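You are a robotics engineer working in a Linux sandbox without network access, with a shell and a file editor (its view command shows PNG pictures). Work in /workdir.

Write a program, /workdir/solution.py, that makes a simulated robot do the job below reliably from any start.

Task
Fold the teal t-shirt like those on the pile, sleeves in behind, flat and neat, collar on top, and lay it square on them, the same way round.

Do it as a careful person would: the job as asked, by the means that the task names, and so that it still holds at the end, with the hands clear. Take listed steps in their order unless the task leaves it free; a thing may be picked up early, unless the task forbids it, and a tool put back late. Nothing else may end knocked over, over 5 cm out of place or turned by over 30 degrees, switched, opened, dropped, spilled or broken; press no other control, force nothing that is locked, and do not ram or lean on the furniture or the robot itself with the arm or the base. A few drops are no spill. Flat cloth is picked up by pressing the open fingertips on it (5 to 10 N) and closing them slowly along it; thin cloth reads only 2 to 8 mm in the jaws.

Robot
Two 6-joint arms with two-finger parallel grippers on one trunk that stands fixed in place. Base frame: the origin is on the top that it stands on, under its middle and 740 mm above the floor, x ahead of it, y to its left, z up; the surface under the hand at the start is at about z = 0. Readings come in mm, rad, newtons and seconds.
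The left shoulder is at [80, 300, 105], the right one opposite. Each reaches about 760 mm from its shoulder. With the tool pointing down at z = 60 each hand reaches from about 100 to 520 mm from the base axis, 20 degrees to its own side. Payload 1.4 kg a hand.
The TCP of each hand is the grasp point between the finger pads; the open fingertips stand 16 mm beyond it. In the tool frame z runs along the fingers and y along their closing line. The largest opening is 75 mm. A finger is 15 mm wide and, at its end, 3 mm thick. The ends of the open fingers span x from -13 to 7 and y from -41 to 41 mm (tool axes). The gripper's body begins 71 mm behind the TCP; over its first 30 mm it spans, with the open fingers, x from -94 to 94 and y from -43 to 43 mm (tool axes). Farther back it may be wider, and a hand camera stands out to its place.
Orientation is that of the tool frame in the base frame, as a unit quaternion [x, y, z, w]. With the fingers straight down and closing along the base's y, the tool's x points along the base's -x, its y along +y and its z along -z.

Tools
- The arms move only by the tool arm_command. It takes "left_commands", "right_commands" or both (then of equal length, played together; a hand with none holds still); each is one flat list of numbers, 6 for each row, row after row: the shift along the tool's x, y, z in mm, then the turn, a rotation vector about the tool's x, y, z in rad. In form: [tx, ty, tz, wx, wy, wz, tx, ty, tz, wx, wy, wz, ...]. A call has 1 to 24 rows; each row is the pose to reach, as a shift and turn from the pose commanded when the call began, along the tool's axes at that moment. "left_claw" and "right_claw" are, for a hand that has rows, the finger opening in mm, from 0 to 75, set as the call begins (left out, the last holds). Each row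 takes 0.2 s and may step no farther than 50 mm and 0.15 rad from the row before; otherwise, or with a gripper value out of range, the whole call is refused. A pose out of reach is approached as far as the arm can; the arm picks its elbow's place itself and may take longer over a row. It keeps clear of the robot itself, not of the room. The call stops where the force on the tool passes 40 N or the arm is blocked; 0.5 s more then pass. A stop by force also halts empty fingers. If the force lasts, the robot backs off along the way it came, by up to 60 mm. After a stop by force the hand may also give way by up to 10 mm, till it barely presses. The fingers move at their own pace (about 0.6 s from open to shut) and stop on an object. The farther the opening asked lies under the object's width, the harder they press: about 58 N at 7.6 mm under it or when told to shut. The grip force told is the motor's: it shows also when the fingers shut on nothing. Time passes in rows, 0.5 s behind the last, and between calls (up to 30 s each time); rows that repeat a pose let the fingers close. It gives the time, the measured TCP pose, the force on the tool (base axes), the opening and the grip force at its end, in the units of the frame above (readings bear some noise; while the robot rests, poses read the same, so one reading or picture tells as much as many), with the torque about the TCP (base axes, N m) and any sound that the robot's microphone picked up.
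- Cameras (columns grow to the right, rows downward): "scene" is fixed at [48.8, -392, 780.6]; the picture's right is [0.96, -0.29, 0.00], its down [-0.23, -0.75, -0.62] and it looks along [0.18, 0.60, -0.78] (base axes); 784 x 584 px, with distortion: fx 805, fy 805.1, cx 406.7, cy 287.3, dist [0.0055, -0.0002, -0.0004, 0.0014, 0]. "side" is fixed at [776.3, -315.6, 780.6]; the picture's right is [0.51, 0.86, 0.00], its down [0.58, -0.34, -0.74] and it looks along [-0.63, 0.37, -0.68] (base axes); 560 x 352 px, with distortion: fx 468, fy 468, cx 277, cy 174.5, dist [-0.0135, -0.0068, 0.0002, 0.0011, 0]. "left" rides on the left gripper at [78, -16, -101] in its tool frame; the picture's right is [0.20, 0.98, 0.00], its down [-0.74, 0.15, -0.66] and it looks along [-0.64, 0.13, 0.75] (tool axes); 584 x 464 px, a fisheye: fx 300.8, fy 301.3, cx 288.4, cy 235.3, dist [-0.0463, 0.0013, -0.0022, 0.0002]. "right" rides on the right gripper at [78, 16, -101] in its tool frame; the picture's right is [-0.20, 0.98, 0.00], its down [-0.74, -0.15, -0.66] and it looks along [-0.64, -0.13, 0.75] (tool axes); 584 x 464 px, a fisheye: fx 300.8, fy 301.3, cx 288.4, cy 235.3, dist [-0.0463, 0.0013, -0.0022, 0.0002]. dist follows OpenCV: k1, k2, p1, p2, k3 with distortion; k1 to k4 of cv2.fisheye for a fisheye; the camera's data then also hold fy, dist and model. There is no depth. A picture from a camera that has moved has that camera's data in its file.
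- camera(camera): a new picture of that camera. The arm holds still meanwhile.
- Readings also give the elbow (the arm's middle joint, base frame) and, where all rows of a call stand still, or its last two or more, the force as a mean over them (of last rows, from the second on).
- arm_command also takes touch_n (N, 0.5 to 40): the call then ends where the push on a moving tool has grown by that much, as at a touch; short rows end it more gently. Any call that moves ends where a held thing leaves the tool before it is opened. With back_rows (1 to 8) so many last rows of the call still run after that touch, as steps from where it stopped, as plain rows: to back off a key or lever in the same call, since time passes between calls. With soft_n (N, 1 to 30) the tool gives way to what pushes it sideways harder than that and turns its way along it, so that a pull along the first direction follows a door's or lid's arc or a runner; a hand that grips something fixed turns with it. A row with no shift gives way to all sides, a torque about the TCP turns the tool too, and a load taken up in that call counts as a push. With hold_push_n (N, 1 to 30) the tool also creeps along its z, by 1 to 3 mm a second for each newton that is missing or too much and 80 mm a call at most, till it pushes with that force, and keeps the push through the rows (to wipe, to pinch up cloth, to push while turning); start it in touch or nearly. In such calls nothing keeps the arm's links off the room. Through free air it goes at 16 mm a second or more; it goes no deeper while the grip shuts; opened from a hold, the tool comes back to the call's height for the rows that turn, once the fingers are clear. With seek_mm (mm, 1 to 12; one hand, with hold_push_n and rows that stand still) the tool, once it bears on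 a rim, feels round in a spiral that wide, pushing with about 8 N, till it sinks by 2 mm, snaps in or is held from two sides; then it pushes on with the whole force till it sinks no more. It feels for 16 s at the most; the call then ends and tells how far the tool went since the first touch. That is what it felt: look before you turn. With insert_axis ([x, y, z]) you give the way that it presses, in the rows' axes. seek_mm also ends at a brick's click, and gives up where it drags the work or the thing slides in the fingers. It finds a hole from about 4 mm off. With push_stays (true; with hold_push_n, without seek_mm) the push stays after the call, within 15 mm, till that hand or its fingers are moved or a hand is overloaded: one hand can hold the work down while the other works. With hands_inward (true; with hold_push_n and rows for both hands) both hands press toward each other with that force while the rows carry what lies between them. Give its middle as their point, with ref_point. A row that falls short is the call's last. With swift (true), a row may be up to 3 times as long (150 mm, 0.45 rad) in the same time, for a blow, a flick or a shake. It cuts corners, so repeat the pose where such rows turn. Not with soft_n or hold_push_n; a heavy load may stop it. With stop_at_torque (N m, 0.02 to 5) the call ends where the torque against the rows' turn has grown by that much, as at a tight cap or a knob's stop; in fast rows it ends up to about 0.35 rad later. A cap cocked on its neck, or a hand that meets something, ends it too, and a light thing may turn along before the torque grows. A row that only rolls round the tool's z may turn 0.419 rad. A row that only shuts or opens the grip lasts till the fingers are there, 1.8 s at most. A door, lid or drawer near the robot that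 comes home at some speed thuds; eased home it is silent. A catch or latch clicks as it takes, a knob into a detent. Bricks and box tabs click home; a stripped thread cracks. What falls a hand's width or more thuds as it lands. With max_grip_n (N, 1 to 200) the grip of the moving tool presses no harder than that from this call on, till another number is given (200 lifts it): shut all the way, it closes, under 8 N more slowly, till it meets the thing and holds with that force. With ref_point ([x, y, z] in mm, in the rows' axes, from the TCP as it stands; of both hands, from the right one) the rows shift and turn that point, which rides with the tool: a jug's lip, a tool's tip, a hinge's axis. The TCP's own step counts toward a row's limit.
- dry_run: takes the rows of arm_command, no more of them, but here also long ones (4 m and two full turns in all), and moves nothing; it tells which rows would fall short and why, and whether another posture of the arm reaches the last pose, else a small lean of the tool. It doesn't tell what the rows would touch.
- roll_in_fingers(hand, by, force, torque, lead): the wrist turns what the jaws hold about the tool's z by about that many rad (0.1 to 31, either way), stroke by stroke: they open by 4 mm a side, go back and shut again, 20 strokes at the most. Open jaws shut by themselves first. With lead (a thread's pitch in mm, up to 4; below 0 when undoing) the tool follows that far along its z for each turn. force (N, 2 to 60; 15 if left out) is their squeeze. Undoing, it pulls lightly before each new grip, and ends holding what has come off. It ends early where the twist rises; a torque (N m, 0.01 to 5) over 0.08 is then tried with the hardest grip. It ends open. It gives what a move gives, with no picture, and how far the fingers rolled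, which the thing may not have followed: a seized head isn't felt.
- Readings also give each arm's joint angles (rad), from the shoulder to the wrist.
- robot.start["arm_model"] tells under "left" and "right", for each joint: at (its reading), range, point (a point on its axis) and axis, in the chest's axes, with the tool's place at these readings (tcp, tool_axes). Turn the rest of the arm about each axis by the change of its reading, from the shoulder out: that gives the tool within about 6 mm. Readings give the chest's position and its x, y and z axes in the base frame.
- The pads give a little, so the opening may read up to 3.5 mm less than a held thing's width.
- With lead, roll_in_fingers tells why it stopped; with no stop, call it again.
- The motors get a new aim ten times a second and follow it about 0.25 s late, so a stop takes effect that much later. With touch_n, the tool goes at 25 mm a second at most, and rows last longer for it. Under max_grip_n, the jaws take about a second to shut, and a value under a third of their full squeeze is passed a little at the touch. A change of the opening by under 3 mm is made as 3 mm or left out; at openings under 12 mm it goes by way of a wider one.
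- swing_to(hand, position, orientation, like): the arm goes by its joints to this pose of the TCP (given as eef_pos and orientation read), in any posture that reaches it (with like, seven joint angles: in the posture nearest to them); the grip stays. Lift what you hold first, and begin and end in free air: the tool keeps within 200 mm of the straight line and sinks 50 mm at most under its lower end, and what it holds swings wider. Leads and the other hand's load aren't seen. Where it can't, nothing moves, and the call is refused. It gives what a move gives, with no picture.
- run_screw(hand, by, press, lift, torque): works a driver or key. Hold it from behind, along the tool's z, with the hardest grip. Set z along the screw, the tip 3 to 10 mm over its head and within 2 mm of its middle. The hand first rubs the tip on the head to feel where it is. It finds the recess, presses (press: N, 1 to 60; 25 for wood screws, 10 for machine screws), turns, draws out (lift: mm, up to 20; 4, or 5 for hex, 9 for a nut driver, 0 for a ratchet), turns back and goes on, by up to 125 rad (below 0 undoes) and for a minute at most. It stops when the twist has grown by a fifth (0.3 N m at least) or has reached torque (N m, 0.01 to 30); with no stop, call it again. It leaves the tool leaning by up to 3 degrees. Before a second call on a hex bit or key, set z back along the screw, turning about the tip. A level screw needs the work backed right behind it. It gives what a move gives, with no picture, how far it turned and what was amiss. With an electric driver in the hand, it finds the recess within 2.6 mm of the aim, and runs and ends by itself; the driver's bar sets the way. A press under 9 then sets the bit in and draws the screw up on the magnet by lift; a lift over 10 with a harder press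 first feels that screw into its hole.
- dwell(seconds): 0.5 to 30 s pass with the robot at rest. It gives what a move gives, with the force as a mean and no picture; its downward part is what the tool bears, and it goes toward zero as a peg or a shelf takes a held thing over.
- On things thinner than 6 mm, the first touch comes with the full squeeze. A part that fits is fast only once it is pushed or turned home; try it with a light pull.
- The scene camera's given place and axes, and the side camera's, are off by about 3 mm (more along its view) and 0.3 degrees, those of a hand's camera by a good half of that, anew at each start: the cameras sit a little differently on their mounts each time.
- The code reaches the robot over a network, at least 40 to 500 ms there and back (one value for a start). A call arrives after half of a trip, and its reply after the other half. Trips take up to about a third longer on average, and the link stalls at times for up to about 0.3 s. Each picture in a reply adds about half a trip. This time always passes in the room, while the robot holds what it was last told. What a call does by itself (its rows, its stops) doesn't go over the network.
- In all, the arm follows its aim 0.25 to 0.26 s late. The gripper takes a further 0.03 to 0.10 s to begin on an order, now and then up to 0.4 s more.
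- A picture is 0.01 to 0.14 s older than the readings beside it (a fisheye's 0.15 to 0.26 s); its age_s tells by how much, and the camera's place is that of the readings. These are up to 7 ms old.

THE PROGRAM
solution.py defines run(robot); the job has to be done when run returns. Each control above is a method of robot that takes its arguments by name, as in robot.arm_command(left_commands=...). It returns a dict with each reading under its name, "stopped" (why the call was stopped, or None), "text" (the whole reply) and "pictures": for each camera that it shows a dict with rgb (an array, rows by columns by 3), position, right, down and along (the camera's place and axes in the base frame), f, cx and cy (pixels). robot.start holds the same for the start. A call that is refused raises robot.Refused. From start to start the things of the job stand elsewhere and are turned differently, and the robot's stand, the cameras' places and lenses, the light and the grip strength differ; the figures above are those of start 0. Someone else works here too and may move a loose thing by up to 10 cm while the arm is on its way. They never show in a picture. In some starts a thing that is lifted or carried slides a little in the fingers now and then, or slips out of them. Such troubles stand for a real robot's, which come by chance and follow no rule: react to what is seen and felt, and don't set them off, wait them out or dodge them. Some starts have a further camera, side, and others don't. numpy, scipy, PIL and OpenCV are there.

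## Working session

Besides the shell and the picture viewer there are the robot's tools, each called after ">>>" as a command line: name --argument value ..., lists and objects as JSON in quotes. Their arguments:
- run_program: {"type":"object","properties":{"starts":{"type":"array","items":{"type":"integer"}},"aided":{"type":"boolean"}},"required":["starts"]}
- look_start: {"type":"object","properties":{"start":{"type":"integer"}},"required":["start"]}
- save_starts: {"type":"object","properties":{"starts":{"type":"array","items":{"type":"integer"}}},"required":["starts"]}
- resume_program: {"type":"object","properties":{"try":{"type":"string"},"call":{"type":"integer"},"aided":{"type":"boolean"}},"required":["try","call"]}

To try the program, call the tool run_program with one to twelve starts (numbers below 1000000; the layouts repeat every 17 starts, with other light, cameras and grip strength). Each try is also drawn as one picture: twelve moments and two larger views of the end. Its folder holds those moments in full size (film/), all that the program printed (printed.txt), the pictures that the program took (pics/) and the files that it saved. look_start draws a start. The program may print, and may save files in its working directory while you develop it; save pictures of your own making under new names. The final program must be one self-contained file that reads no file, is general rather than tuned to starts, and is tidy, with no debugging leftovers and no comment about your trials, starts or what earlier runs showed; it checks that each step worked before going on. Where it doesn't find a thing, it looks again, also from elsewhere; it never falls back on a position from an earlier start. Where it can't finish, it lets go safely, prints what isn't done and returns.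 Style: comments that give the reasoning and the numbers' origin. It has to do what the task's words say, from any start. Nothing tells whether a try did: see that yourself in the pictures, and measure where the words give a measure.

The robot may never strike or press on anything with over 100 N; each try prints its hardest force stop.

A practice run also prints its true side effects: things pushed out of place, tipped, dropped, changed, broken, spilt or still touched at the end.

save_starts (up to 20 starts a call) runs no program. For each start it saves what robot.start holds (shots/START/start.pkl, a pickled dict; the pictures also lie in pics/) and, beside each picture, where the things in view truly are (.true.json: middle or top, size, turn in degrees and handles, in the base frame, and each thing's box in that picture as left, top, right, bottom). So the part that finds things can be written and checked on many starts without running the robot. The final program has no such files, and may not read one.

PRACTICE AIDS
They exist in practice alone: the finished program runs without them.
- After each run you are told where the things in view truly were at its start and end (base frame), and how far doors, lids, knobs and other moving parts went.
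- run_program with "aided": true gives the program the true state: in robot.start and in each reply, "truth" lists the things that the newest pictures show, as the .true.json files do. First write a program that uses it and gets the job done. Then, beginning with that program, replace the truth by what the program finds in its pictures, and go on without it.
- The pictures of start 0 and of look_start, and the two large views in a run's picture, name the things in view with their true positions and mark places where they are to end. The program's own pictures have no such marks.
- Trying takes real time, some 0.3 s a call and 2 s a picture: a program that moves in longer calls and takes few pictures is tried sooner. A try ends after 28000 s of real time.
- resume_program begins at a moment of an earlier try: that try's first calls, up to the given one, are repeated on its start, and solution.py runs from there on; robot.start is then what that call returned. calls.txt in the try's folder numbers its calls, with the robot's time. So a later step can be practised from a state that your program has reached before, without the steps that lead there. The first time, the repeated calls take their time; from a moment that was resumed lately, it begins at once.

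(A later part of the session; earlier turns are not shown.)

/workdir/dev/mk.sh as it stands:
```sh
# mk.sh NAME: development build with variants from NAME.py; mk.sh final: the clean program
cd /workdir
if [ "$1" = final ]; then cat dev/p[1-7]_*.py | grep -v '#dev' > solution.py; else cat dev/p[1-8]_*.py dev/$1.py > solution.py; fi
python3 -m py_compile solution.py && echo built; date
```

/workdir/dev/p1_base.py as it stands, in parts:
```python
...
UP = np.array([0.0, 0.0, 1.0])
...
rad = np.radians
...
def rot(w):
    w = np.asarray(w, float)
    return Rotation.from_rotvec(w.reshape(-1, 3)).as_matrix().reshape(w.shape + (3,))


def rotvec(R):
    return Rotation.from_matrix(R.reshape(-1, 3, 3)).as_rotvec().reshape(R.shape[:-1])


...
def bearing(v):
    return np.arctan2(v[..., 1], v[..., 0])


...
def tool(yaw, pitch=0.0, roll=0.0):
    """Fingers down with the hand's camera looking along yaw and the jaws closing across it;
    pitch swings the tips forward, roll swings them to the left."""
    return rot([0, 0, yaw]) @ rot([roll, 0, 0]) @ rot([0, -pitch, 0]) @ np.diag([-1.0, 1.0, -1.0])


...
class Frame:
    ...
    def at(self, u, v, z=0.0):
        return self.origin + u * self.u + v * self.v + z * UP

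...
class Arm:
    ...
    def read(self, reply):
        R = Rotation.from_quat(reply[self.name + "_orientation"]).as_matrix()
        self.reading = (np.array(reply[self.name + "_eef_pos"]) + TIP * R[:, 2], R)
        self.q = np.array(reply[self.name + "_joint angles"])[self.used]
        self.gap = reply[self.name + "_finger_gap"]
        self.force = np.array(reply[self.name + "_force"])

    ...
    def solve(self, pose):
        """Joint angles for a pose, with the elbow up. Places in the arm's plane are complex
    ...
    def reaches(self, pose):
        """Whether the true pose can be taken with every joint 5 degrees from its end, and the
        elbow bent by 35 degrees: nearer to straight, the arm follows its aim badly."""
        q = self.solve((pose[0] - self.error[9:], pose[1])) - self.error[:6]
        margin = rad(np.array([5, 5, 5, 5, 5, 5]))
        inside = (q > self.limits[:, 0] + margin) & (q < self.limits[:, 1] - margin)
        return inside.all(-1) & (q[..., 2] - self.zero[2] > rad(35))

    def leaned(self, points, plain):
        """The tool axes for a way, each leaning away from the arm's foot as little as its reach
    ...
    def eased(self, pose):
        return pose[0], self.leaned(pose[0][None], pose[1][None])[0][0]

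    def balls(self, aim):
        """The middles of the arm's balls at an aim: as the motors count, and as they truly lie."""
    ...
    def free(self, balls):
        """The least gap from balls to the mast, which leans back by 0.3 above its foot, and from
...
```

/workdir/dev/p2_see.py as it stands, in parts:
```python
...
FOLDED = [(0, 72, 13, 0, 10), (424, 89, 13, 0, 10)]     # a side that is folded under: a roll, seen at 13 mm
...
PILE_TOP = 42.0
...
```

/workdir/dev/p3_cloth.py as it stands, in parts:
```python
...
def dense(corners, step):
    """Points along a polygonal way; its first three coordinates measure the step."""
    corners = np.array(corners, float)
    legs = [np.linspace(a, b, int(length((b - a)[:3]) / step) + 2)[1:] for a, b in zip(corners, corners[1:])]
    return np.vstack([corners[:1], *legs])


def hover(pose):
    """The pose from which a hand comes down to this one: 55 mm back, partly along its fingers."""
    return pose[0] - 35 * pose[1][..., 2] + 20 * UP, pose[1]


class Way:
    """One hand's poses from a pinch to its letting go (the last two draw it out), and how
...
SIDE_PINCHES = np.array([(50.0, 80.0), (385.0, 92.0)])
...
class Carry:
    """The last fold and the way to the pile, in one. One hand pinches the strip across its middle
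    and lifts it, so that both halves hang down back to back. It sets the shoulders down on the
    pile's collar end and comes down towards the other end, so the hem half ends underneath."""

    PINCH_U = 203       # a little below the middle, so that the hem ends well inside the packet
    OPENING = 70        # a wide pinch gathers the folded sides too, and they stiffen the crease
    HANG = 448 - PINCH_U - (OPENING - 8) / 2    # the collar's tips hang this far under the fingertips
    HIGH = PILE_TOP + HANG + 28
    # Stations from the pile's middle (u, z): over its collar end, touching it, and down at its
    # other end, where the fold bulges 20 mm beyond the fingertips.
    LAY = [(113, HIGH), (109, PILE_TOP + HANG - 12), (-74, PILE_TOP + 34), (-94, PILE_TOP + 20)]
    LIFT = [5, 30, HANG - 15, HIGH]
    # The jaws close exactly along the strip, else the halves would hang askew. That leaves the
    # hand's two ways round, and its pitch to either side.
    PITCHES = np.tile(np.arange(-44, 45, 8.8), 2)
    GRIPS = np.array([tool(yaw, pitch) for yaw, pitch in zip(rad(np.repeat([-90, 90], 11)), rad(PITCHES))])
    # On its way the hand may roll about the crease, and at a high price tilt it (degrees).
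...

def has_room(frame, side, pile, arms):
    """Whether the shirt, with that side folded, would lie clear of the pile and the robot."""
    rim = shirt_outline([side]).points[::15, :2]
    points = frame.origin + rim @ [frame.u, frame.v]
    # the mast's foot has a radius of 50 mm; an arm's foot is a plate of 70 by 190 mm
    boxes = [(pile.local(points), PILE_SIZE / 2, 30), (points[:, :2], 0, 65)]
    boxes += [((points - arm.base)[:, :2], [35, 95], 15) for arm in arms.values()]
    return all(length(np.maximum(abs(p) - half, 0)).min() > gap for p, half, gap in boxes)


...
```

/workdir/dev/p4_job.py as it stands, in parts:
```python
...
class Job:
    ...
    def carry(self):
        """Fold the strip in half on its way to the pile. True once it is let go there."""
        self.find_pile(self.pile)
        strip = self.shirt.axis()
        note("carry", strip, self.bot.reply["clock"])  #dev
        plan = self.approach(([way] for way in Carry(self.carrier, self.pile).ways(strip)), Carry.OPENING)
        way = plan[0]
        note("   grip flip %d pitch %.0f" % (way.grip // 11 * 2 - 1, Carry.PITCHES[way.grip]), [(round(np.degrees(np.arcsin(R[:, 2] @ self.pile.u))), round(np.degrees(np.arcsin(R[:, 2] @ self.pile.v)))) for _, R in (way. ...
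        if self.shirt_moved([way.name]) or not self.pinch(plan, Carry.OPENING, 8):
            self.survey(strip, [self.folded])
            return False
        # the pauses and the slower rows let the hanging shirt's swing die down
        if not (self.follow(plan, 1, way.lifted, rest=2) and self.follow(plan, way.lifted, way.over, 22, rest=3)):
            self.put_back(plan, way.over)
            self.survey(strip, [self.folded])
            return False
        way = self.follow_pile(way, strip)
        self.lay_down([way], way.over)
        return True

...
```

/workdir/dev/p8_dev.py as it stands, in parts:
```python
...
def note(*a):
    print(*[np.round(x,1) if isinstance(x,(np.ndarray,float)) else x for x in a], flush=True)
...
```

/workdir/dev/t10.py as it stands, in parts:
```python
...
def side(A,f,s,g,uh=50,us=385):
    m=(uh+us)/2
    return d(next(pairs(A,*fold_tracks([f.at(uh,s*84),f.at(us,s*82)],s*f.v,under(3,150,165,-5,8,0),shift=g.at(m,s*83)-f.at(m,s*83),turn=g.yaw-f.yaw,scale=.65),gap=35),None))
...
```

View /workdir/dev/v1.png

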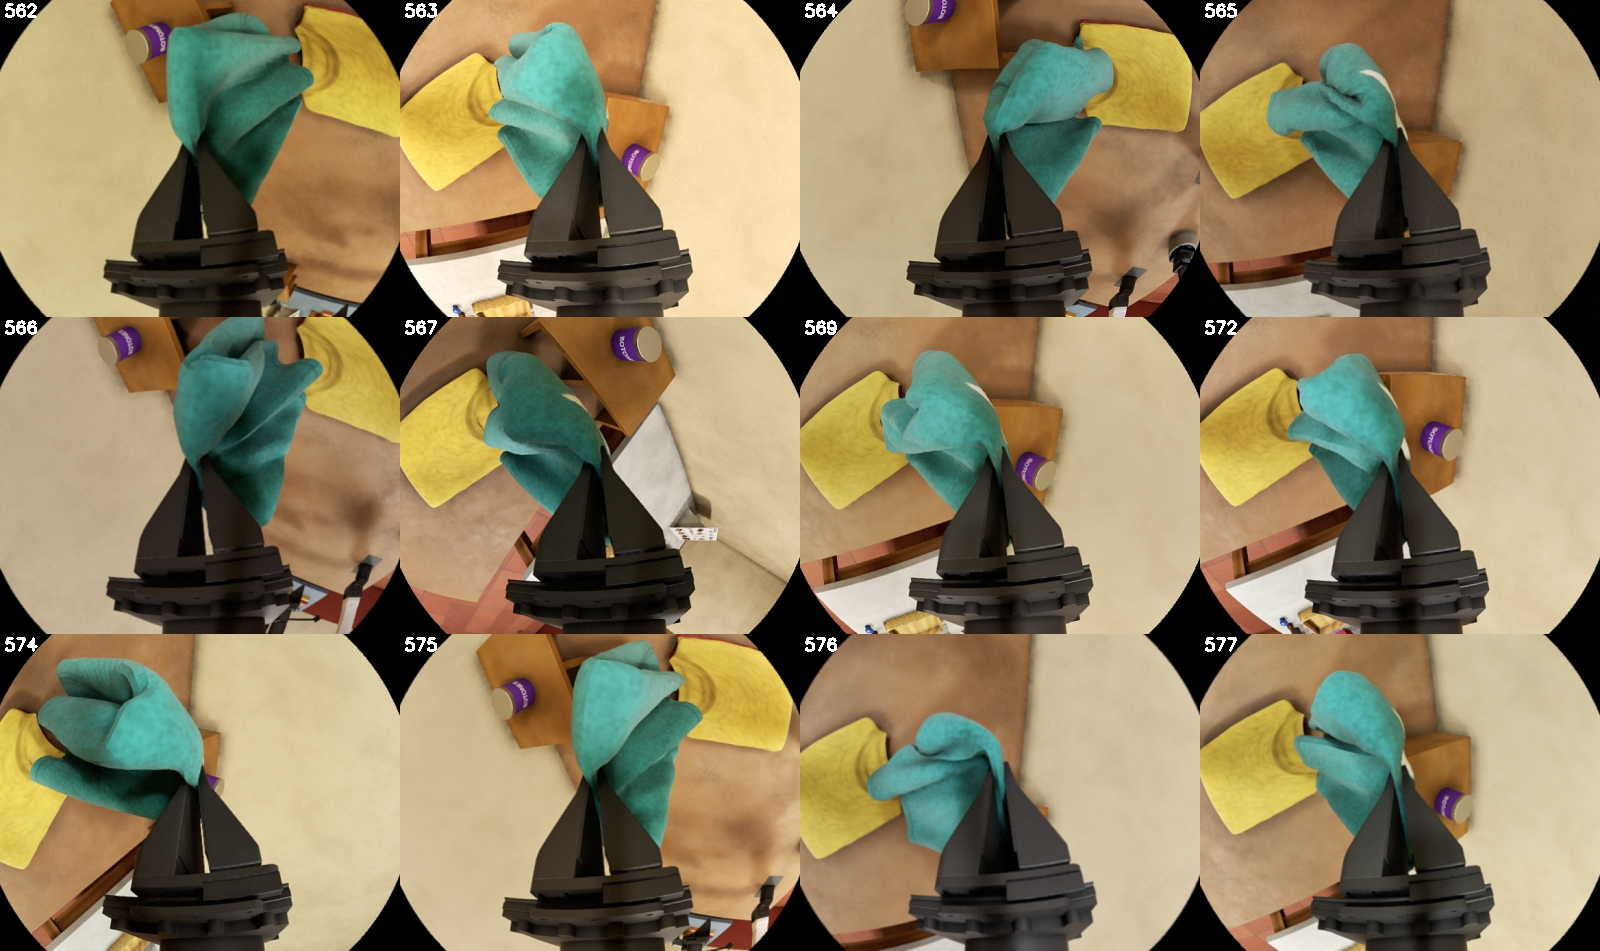

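View /workdir/dev/v.png

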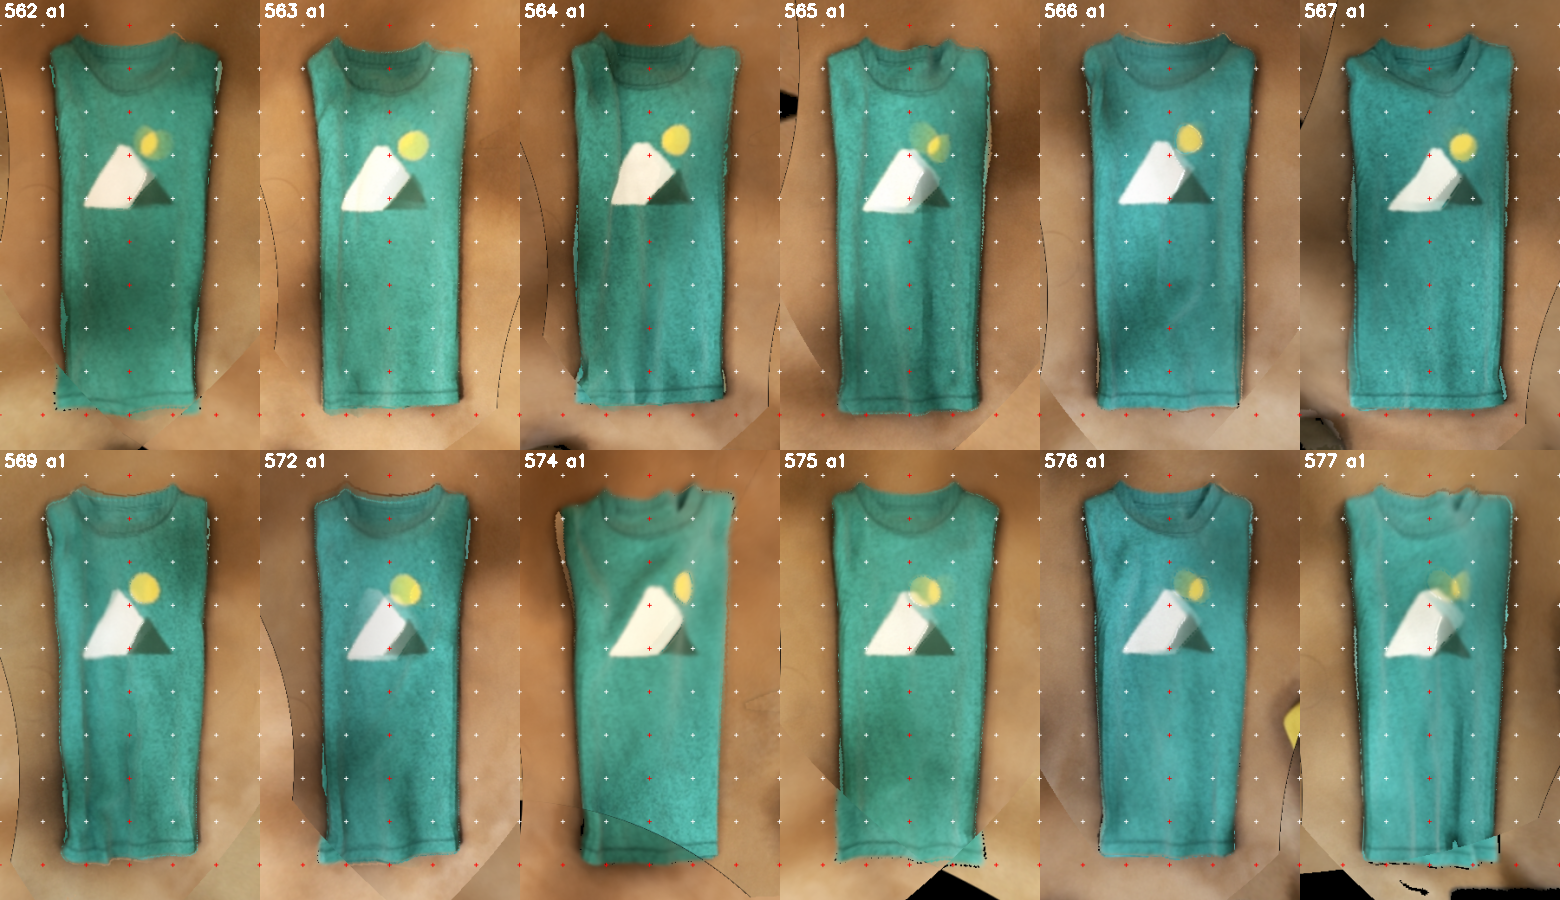

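```bash
cd /workdir/dev; python3 - <<'E'
s=open('p3_cloth.py').read()
a=s.index('    # Stations from the pile'); b=s.index('def has_room')
s=s[:a]+'''    # Stations of the lift (z, the hand's roll about the crease in degrees) and, from the pile's
    # middle, of the laying (u, z, roll): over its collar end, touching it, and down at its other
    # end, where the fold bulges 20 mm beyond the fingertips.
    LIFT = [(5, 0), (30, 0), (100, 0), (HANG - 15, 0), (HIGH, 0)]
    LAY = [(113, HIGH, 0), (109, PILE_TOP + HANG - 12, 0), (18, PILE_TOP + 118, 20), (-74, PILE_TOP + 34, 40), (-94, PILE_TOP + 20, 40)]
    # The jaws close exactly along the strip, else the halves would hang askew. That leaves the
    # hand's two ways round, and its pitch to either side.
    PITCHES = np.tile(np.arange(-30, 31, 6), 2)
    GRIPS = np.array([tool(yaw, pitch) for yaw, pitch in zip(rad(np.repeat([-90, 90], 11)), rad(PITCHES))])
    # Where it has to, the hand takes another roll, and at a high price tilts the crease.
    ROLLS, TILTS = (a.ravel() for a in np.meshgrid(np.arange(-20, 81, 10), [0, -5, 5, -10, 10, -20, 20]))
    LEANS = rot(-rad(ROLLS)[:, None] * [0, 1, 0]) @ rot(rad(TILTS)[:, None] * [1, 0, 0])

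    def __init__(self, arm, pile):
        self.arm = arm
        self.points = [pile.at(u, 0, z) for u, z, _ in self.LAY]
        every = np.arange(len(self.GRIPS))
        self.axes, costs = zip(*(self.stances(p, pile.yaw, roll, every) for p, (_, _, roll) in zip(self.points, self.LAY)))
        self.costs = sum(costs) * 0.6

    def stances(self, point, yaw, roll, grips):
        """For these grips, the best tool axes at this point and their price."""
        tried = rot(yaw * UP) @ self.LEANS @ self.GRIPS[grips, None]
        good = self.arm.reaches((point, tried))
        if good.any():
            good[good] = self.arm.free(self.arm.balls((point, tried[good]))) > 12
        price = np.where(good, self.TILTS ** 2 / 4 + (self.ROLLS - roll) ** 2 / 300, np.inf)
        return tried[np.arange(len(tried)), price.argmin(1)], price.min(1)

    def pinches(self, strips):
        """For each strip and grip the tool axes at the pinch, and the price without the lift's."""
        points = np.array([strip.at(self.PINCH_U, 0, self.LIFT[0][0]) for strip in strips])[:, None]
        axes = rot(np.array([strip.yaw * UP for strip in strips]))[:, None] @ self.GRIPS
        fit = self.arm.reaches((points, axes)) & self.arm.reaches(hover((points, axes)))
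        return axes, np.where(fit, self.costs + self.PITCHES ** 2 / 12, np.inf)

    def ways(self, strip):
        """The ways from the strip to the pile, the least awkward first."""
        arm, ((first,), (costs,)) = self.arm, self.pinches([strip])
        grips = np.argsort(costs)[:min(np.isfinite(costs).sum(), 8)]
        if len(grips) == 0:
            return
        points = [strip.at(self.PINCH_U, 0, z) for z, _ in self.LIFT]
        axes, prices = zip(*(self.stances(p, strip.yaw, roll, grips) for p, (_, roll) in zip(points[2:], self.LIFT[2:])))
        stations = np.stack([first[grips], first[grips], *axes, *(a[grips] for a in self.axes)], 1)
        costs = costs[grips] + sum(prices) * 0.6
        track = dense(np.c_[points + self.points, np.arange(stations.shape[1])], 30)
        k = np.minimum(track[:, 3].astype(int), stations.shape[1] - 2)
        for i in np.argsort(costs)[:np.isfinite(costs).sum()]:
            A = stations[i]
            turns = (track[:, 3] - k)[:, None] * rotvec(A[k].swapaxes(1, 2) @ A[k + 1])
            R, _, whole = arm.leaned(track[:, :3], A[k] @ rot(turns))
            # The pads grip 3 mm off the tool's axis (robot's data) and some 22 mm above the
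            # fingertips. That point is to be over the strip's middle, also with a pitched hand.
            aside = [3, 0, 0] + A[0].T @ (22 * A[0][:, 2] * [1, 1, 0])
            tips, back = track[:, :3] + R @ aside, -R[-1, :, 2]
            out = [arm.eased((tips[-1] + d, R[-1])) for d in (20 * back, 45 * back + 20 * UP)]
            poses = np.vstack([tips, [p for p, _ in out]]), np.concatenate([R, [Q for _, Q in out]])
            smooth = abs(np.diff(arm.solve(poses), axis=0)).max() < 0.7
            if whole and smooth and arm.reaches(poses).all() and arm.free(arm.balls(poses)).min() > 5:
                way = Way(arm, *poses, costs[i])
                way.grip = grips[i]
                way.lifted, way.over = (int(np.argmax(track[:, 3] > len(points) - j - 1e-6)) + 1 for j in (1, 0))
                way.info = [(round(np.degrees(np.arctan2(M[0, 2], M[2, 2])) * -1), round(np.degrees(np.arcsin(-M[1, 2])))) for M in [rot(-(strip.yaw if j < len(points) else bearing(self.points[0] - self.points[-1])) * UP) @ A[j] @ self.GRIPS[grips[i]].T for j in range(2, len(A))]]  #dev
                yield way


'''+s[b:]
open('p3_cloth.py','w').write(s)
s=open('p4_job.py').read()
a=s.index('[(round(np.degrees(np.arcsin(R[:, 2] @ self.pile.u)))'); b=s.index('  #dev',a)
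s=s[:a]+"' '.join('%d/%d' % x if x[1] else '%d' % x[0] for x in way.info))"+s[b:]
open('p4_job.py','w').write(s)
E
cat > e22.py <<'E'
def vary(n):
    global FOLDED
    k=n//17%4; note('variant',k)
    if k&1:
        H=Carry.HANG; T=PILE_TOP
        Carry.LIFT=[(5,0),(30,0),(100,60),(H-15,80),(Carry.HIGH,80)]
        Carry.LAY=[(113,Carry.HIGH,80),(109,T+H-12,80),(18,T+118,70),(-74,T+34,50),(-94,T+20,45)]
    if k&2:
        SIDE_PINCHES[:,1]=(67,91); FOLDED=[(0,60,13,0,10),(424,90,13,0,10)]
    else:
        SIDE_PINCHES[:,1]=(76,91); FOLDED=[(0,69,13,0,10),(424,90,13,0,10)]
E
sh mk.sh e22
python3 mock.py 615 616 618 620 625 628 627 > /tmp/a.txt 2>&1 & python3 mock.py 632 633 635 637 642 645 644 > /tmp/b.txt 2>&1; wait; cat /tmp/a.txt /tmp/b.txt | cut -c1-250; for n in 615 632 616 633 618 635 620 637 625 642 628 645 627 644; do echo $n L$((n%17)) $(grep -E '^variant|^side|grip' /tmp/m_start$n/log.txt | sed 3d | sed 's/\[[0-9]*\. [0-9]*\.\] [0-9.]*$//'); done
```

```text
built
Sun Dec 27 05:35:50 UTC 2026
615 clock 95 calls 38 ['The shirt lies folded on the pile.\n']
616 clock 88 calls 37 ['The shirt lies folded on the pile.\n']
618 clock 88 calls 37 ['The shirt lies folded on the pile.\n']
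620 clock 90 calls 37 ['The shirt lies folded on the pile.\n']
625 clock 88 calls 37 ['The shirt lies folded on the pile.\n']
628 clock 84 calls 36 ['The shirt lies folded on the pile.\n']
627 clock 83 calls 36 ['The shirt lies folded on the pile.\n']
632 clock 82 calls 36 ['The shirt lies folded on the pile.\n']
633 clock 89 calls 37 ['The shirt lies folded on the pile.\n']
635 clock 89 calls 37 ['The shirt lies folded on the pile.\n']
637 clock 92 calls 37 ['The shirt lies folded on the pile.\n']
642 clock 89 calls 37 ['The shirt lies folded on the pile.\n']
645 clock 85 calls 36 ['The shirt lies folded on the pile.\n']
644 clock 87 calls 36 ['The shirt lies folded on the pile.\n']
615 L3 variant 0 side -1 [ -0. -60.] 5.0 grip flip 1 pitch 0 0 30 50 30 30 20 -10 -10
632 L3 variant 1 side -1 [ -0. -150.] 15.0 grip flip -1 pitch -6 60 80 80 80 80 70 30 20
616 L4 variant 0 side -1 [ 0. -60.] 5.0 grip flip -1 pitch 0 10 20 40 40 30 20 40 30
633 L4 variant 1 side -1 [ 0. -60.] 5.0 grip flip -1 pitch 0 60 80 80 80 80 70 40 30
618 L6 variant 0 side 1 [-0. 30.] 10.0 grip flip -1 pitch 6 0 20 40 30 30 20 40 40
635 L6 variant 1 side 1 [-0. 30.] 10.0 grip flip -1 pitch 6 60 80 80 80 80 70 50 40
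620 L8 variant 0 side -1 [ 0. -120.] 15.0 grip flip -1 pitch 0 0 20 30 40 30 20 40 40
637 L8 variant 1 side -1 [ -0. -90.] 15.0 grip flip -1 pitch -6 60 80 80 80 80 70 50 40
625 L13 variant 0 side -1 [ 0. -30.] 0.0 grip flip -1 pitch 6 10 20 40 80 70 30/-5 30 30
642 L13 variant 1 side -1 [ 0. -30.] 0.0 grip flip -1 pitch 6 60 80 80 80 80 70/-5 30 30
628 L16 variant 0 side -1 [ -0. -150.] 10.0 grip flip -1 pitch -6 0 20 30 40 30 20 40 40
645 L16 variant 1 side -1 [ -0. -150.] 10.0 grip flip -1 pitch -6 60 80 80 80 80 70 50 40
627 L15 variant 0 side -1 [ 60. -150.] 25.0 grip flip -1 pitch -6 0 10 30 40 30 20 0 -10
644 L15 variant 1 side -1 [ 30. -150.] 25.0 grip flip -1 pitch -12 60 80 80 80 80 60 10 -10
```

```bash
cd /workdir; ls; ls dev; wc -l dev/p*.py solution.py; cat dev/mk.sh; cat dev/e22.py; cat dev/p8*.py
```

```text
__pycache__
dev
pics
runs
shots
solution.py
start0
base0.py
cal.pkl
cal.py
cal2.py
cam.py
e1.py
e10.py
e11.py
e12.py
e13.py
e14.py
e15.py
e16.py
e17.py
e18.py
e19.py
e2.py
e20.py
e21.py
e22.py
e3.py
e4.py
e5.py
e6.py
e7.py
e8.py
e9.py
err7.pkl
fb.pkl
fit2.py
fit3.py
fitballs.py
kin.py
lay.py
mk.sh
mock.py
ms.py
off.py
old
old_p1.txt
p1_base.py
p2_see.py
p3_cloth.py
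p4_job.py
p8_dev.py
ps.py
queue.json
rmock.py
rs.py
sheet.py
sheet_right.png
sheet_scene.png
sheet_side.png
sum.sh
t1.py
t10.py
t11.py
t12.py
t13.py
t14.py
t15.py
t16.py
t17.py
t18.py
t19.py
t2.py
t20.py
t21.py
t22.py
t23.py
t3.py
t4.py
t5.py
t6.py
t7.py
t8.py
t9.py
tpl.py
v.png
v1.png
v2.png
   356 dev/p1_base.py
   294 dev/p2_see.py
   209 dev/p3_cloth.py
   289 dev/p4_job.py
    31 dev/p8_dev.py
     8 dev/ps.py
  1190 solution.py
  2377 total
# mk.sh NAME: development build with variants from NAME.py; mk.sh final: the clean program
cd /workdir
if [ "$1" = final ]; then cat dev/p[1-7]_*.py | grep -v '#dev' > solution.py; else cat dev/p[1-8]_*.py dev/$1.py > solution.py; fi
python3 -m py_compile solution.py && echo built; date
def vary(n):
    global FOLDED
    k=n//17%4; note('variant',k)
    if k&1:
        H=Carry.HANG; T=PILE_TOP
        Carry.LIFT=[(5,0),(30,0),(100,60),(H-15,80),(Carry.HIGH,80)]
        Carry.LAY=[(113,Carry.HIGH,80),(109,T+H-12,80),(18,T+118,70),(-74,T+34,50),(-94,T+20,45)]
    if k&2:
        SIDE_PINCHES[:,1]=(67,91); FOLDED=[(0,60,13,0,10),(424,90,13,0,10)]
    else:
        SIDE_PINCHES[:,1]=(76,91); FOLDED=[(0,69,13,0,10),(424,90,13,0,10)]


import os, pickle, time
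LOG=[]
def note(*a):
    print(*[np.round(x,1) if isinstance(x,(np.ndarray,float)) else x for x in a], flush=True)
def variant():
    return int(os.getcwd().split('start')[-1].split('_')[0])
def keep(name,views): pickle.dump([(v.picture,v.camera()) for v in views],open(name+'.pkl','wb'))
def true_corners(bot,f):
    T={t['name']:t for t in (bot.seen or [])}; t=T.get('teal t-shirt'); y=T.get('folded yellow t-shirt')
    if t: note('   own',f.local(np.array(t['own_corners'])).round().astype(int).tolist(),'z',[int(c[2]) for c in t['own_corners']],'neck',f.local(np.array(t['neck'])).round().astype(int),'top',t['top_z'],'pile',f.local(y['centre']).round() if y else '', t.get('size'), f.local(t['centre']).round() if 'centre' in t else '')
def picture(name,views,f,u,v,z,seen=None):
    im=topdown(views,f,u,v,z)
    if seen is not None:
        for a,b in PILE.points[::6,:2]: cv2.circle(im,(int(v[1]-b),int(u[1]-a)),0,(0,0,0),-1)
    cv2.imwrite(name+'.png',im)
def begin(robot):
    import sys; sys.stdout=open('log.txt','w')
    if 'vary' in globals(): vary(variant())
def topdown(views,frame,u=(-80,520),v=(-320,320),z=4,cell=1.):
    P=grid(frame,u,v,z,cell); tot=0; w=1e-9
    for vw in views:
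        d=P-vw.camera()[0]; s=(d[...,2]**2/(d**2).sum(-1))**4/(d**2).sum(-1)*1e5*vw.picture['f']**2/9e4
        ok=(vw.bright>150)&((abs(vw.green)>.04)|(vw.warm>.12)|((vw.bright>560)&bool(vw.arm)))
        k=(vw.sample(ok,P)*s)**2
        tot=tot+vw.sample(vw.picture['rgb'],P)*k[...,None]; w=w+k
    im=(tot/w[...,None]).astype('u1')[::-1,::-1,::-1].copy()
    for a in np.arange(np.ceil(u[0]/50)*50,u[1],50):
        for b in np.arange(np.ceil(v[0]/50)*50,v[1],50): cv2.drawMarker(im,(int((v[1]-b)/cell)-1,int((u[1]-a)/cell)-1),(255,255,255) if a and b else (0,0,255),0,5)
    return im
```

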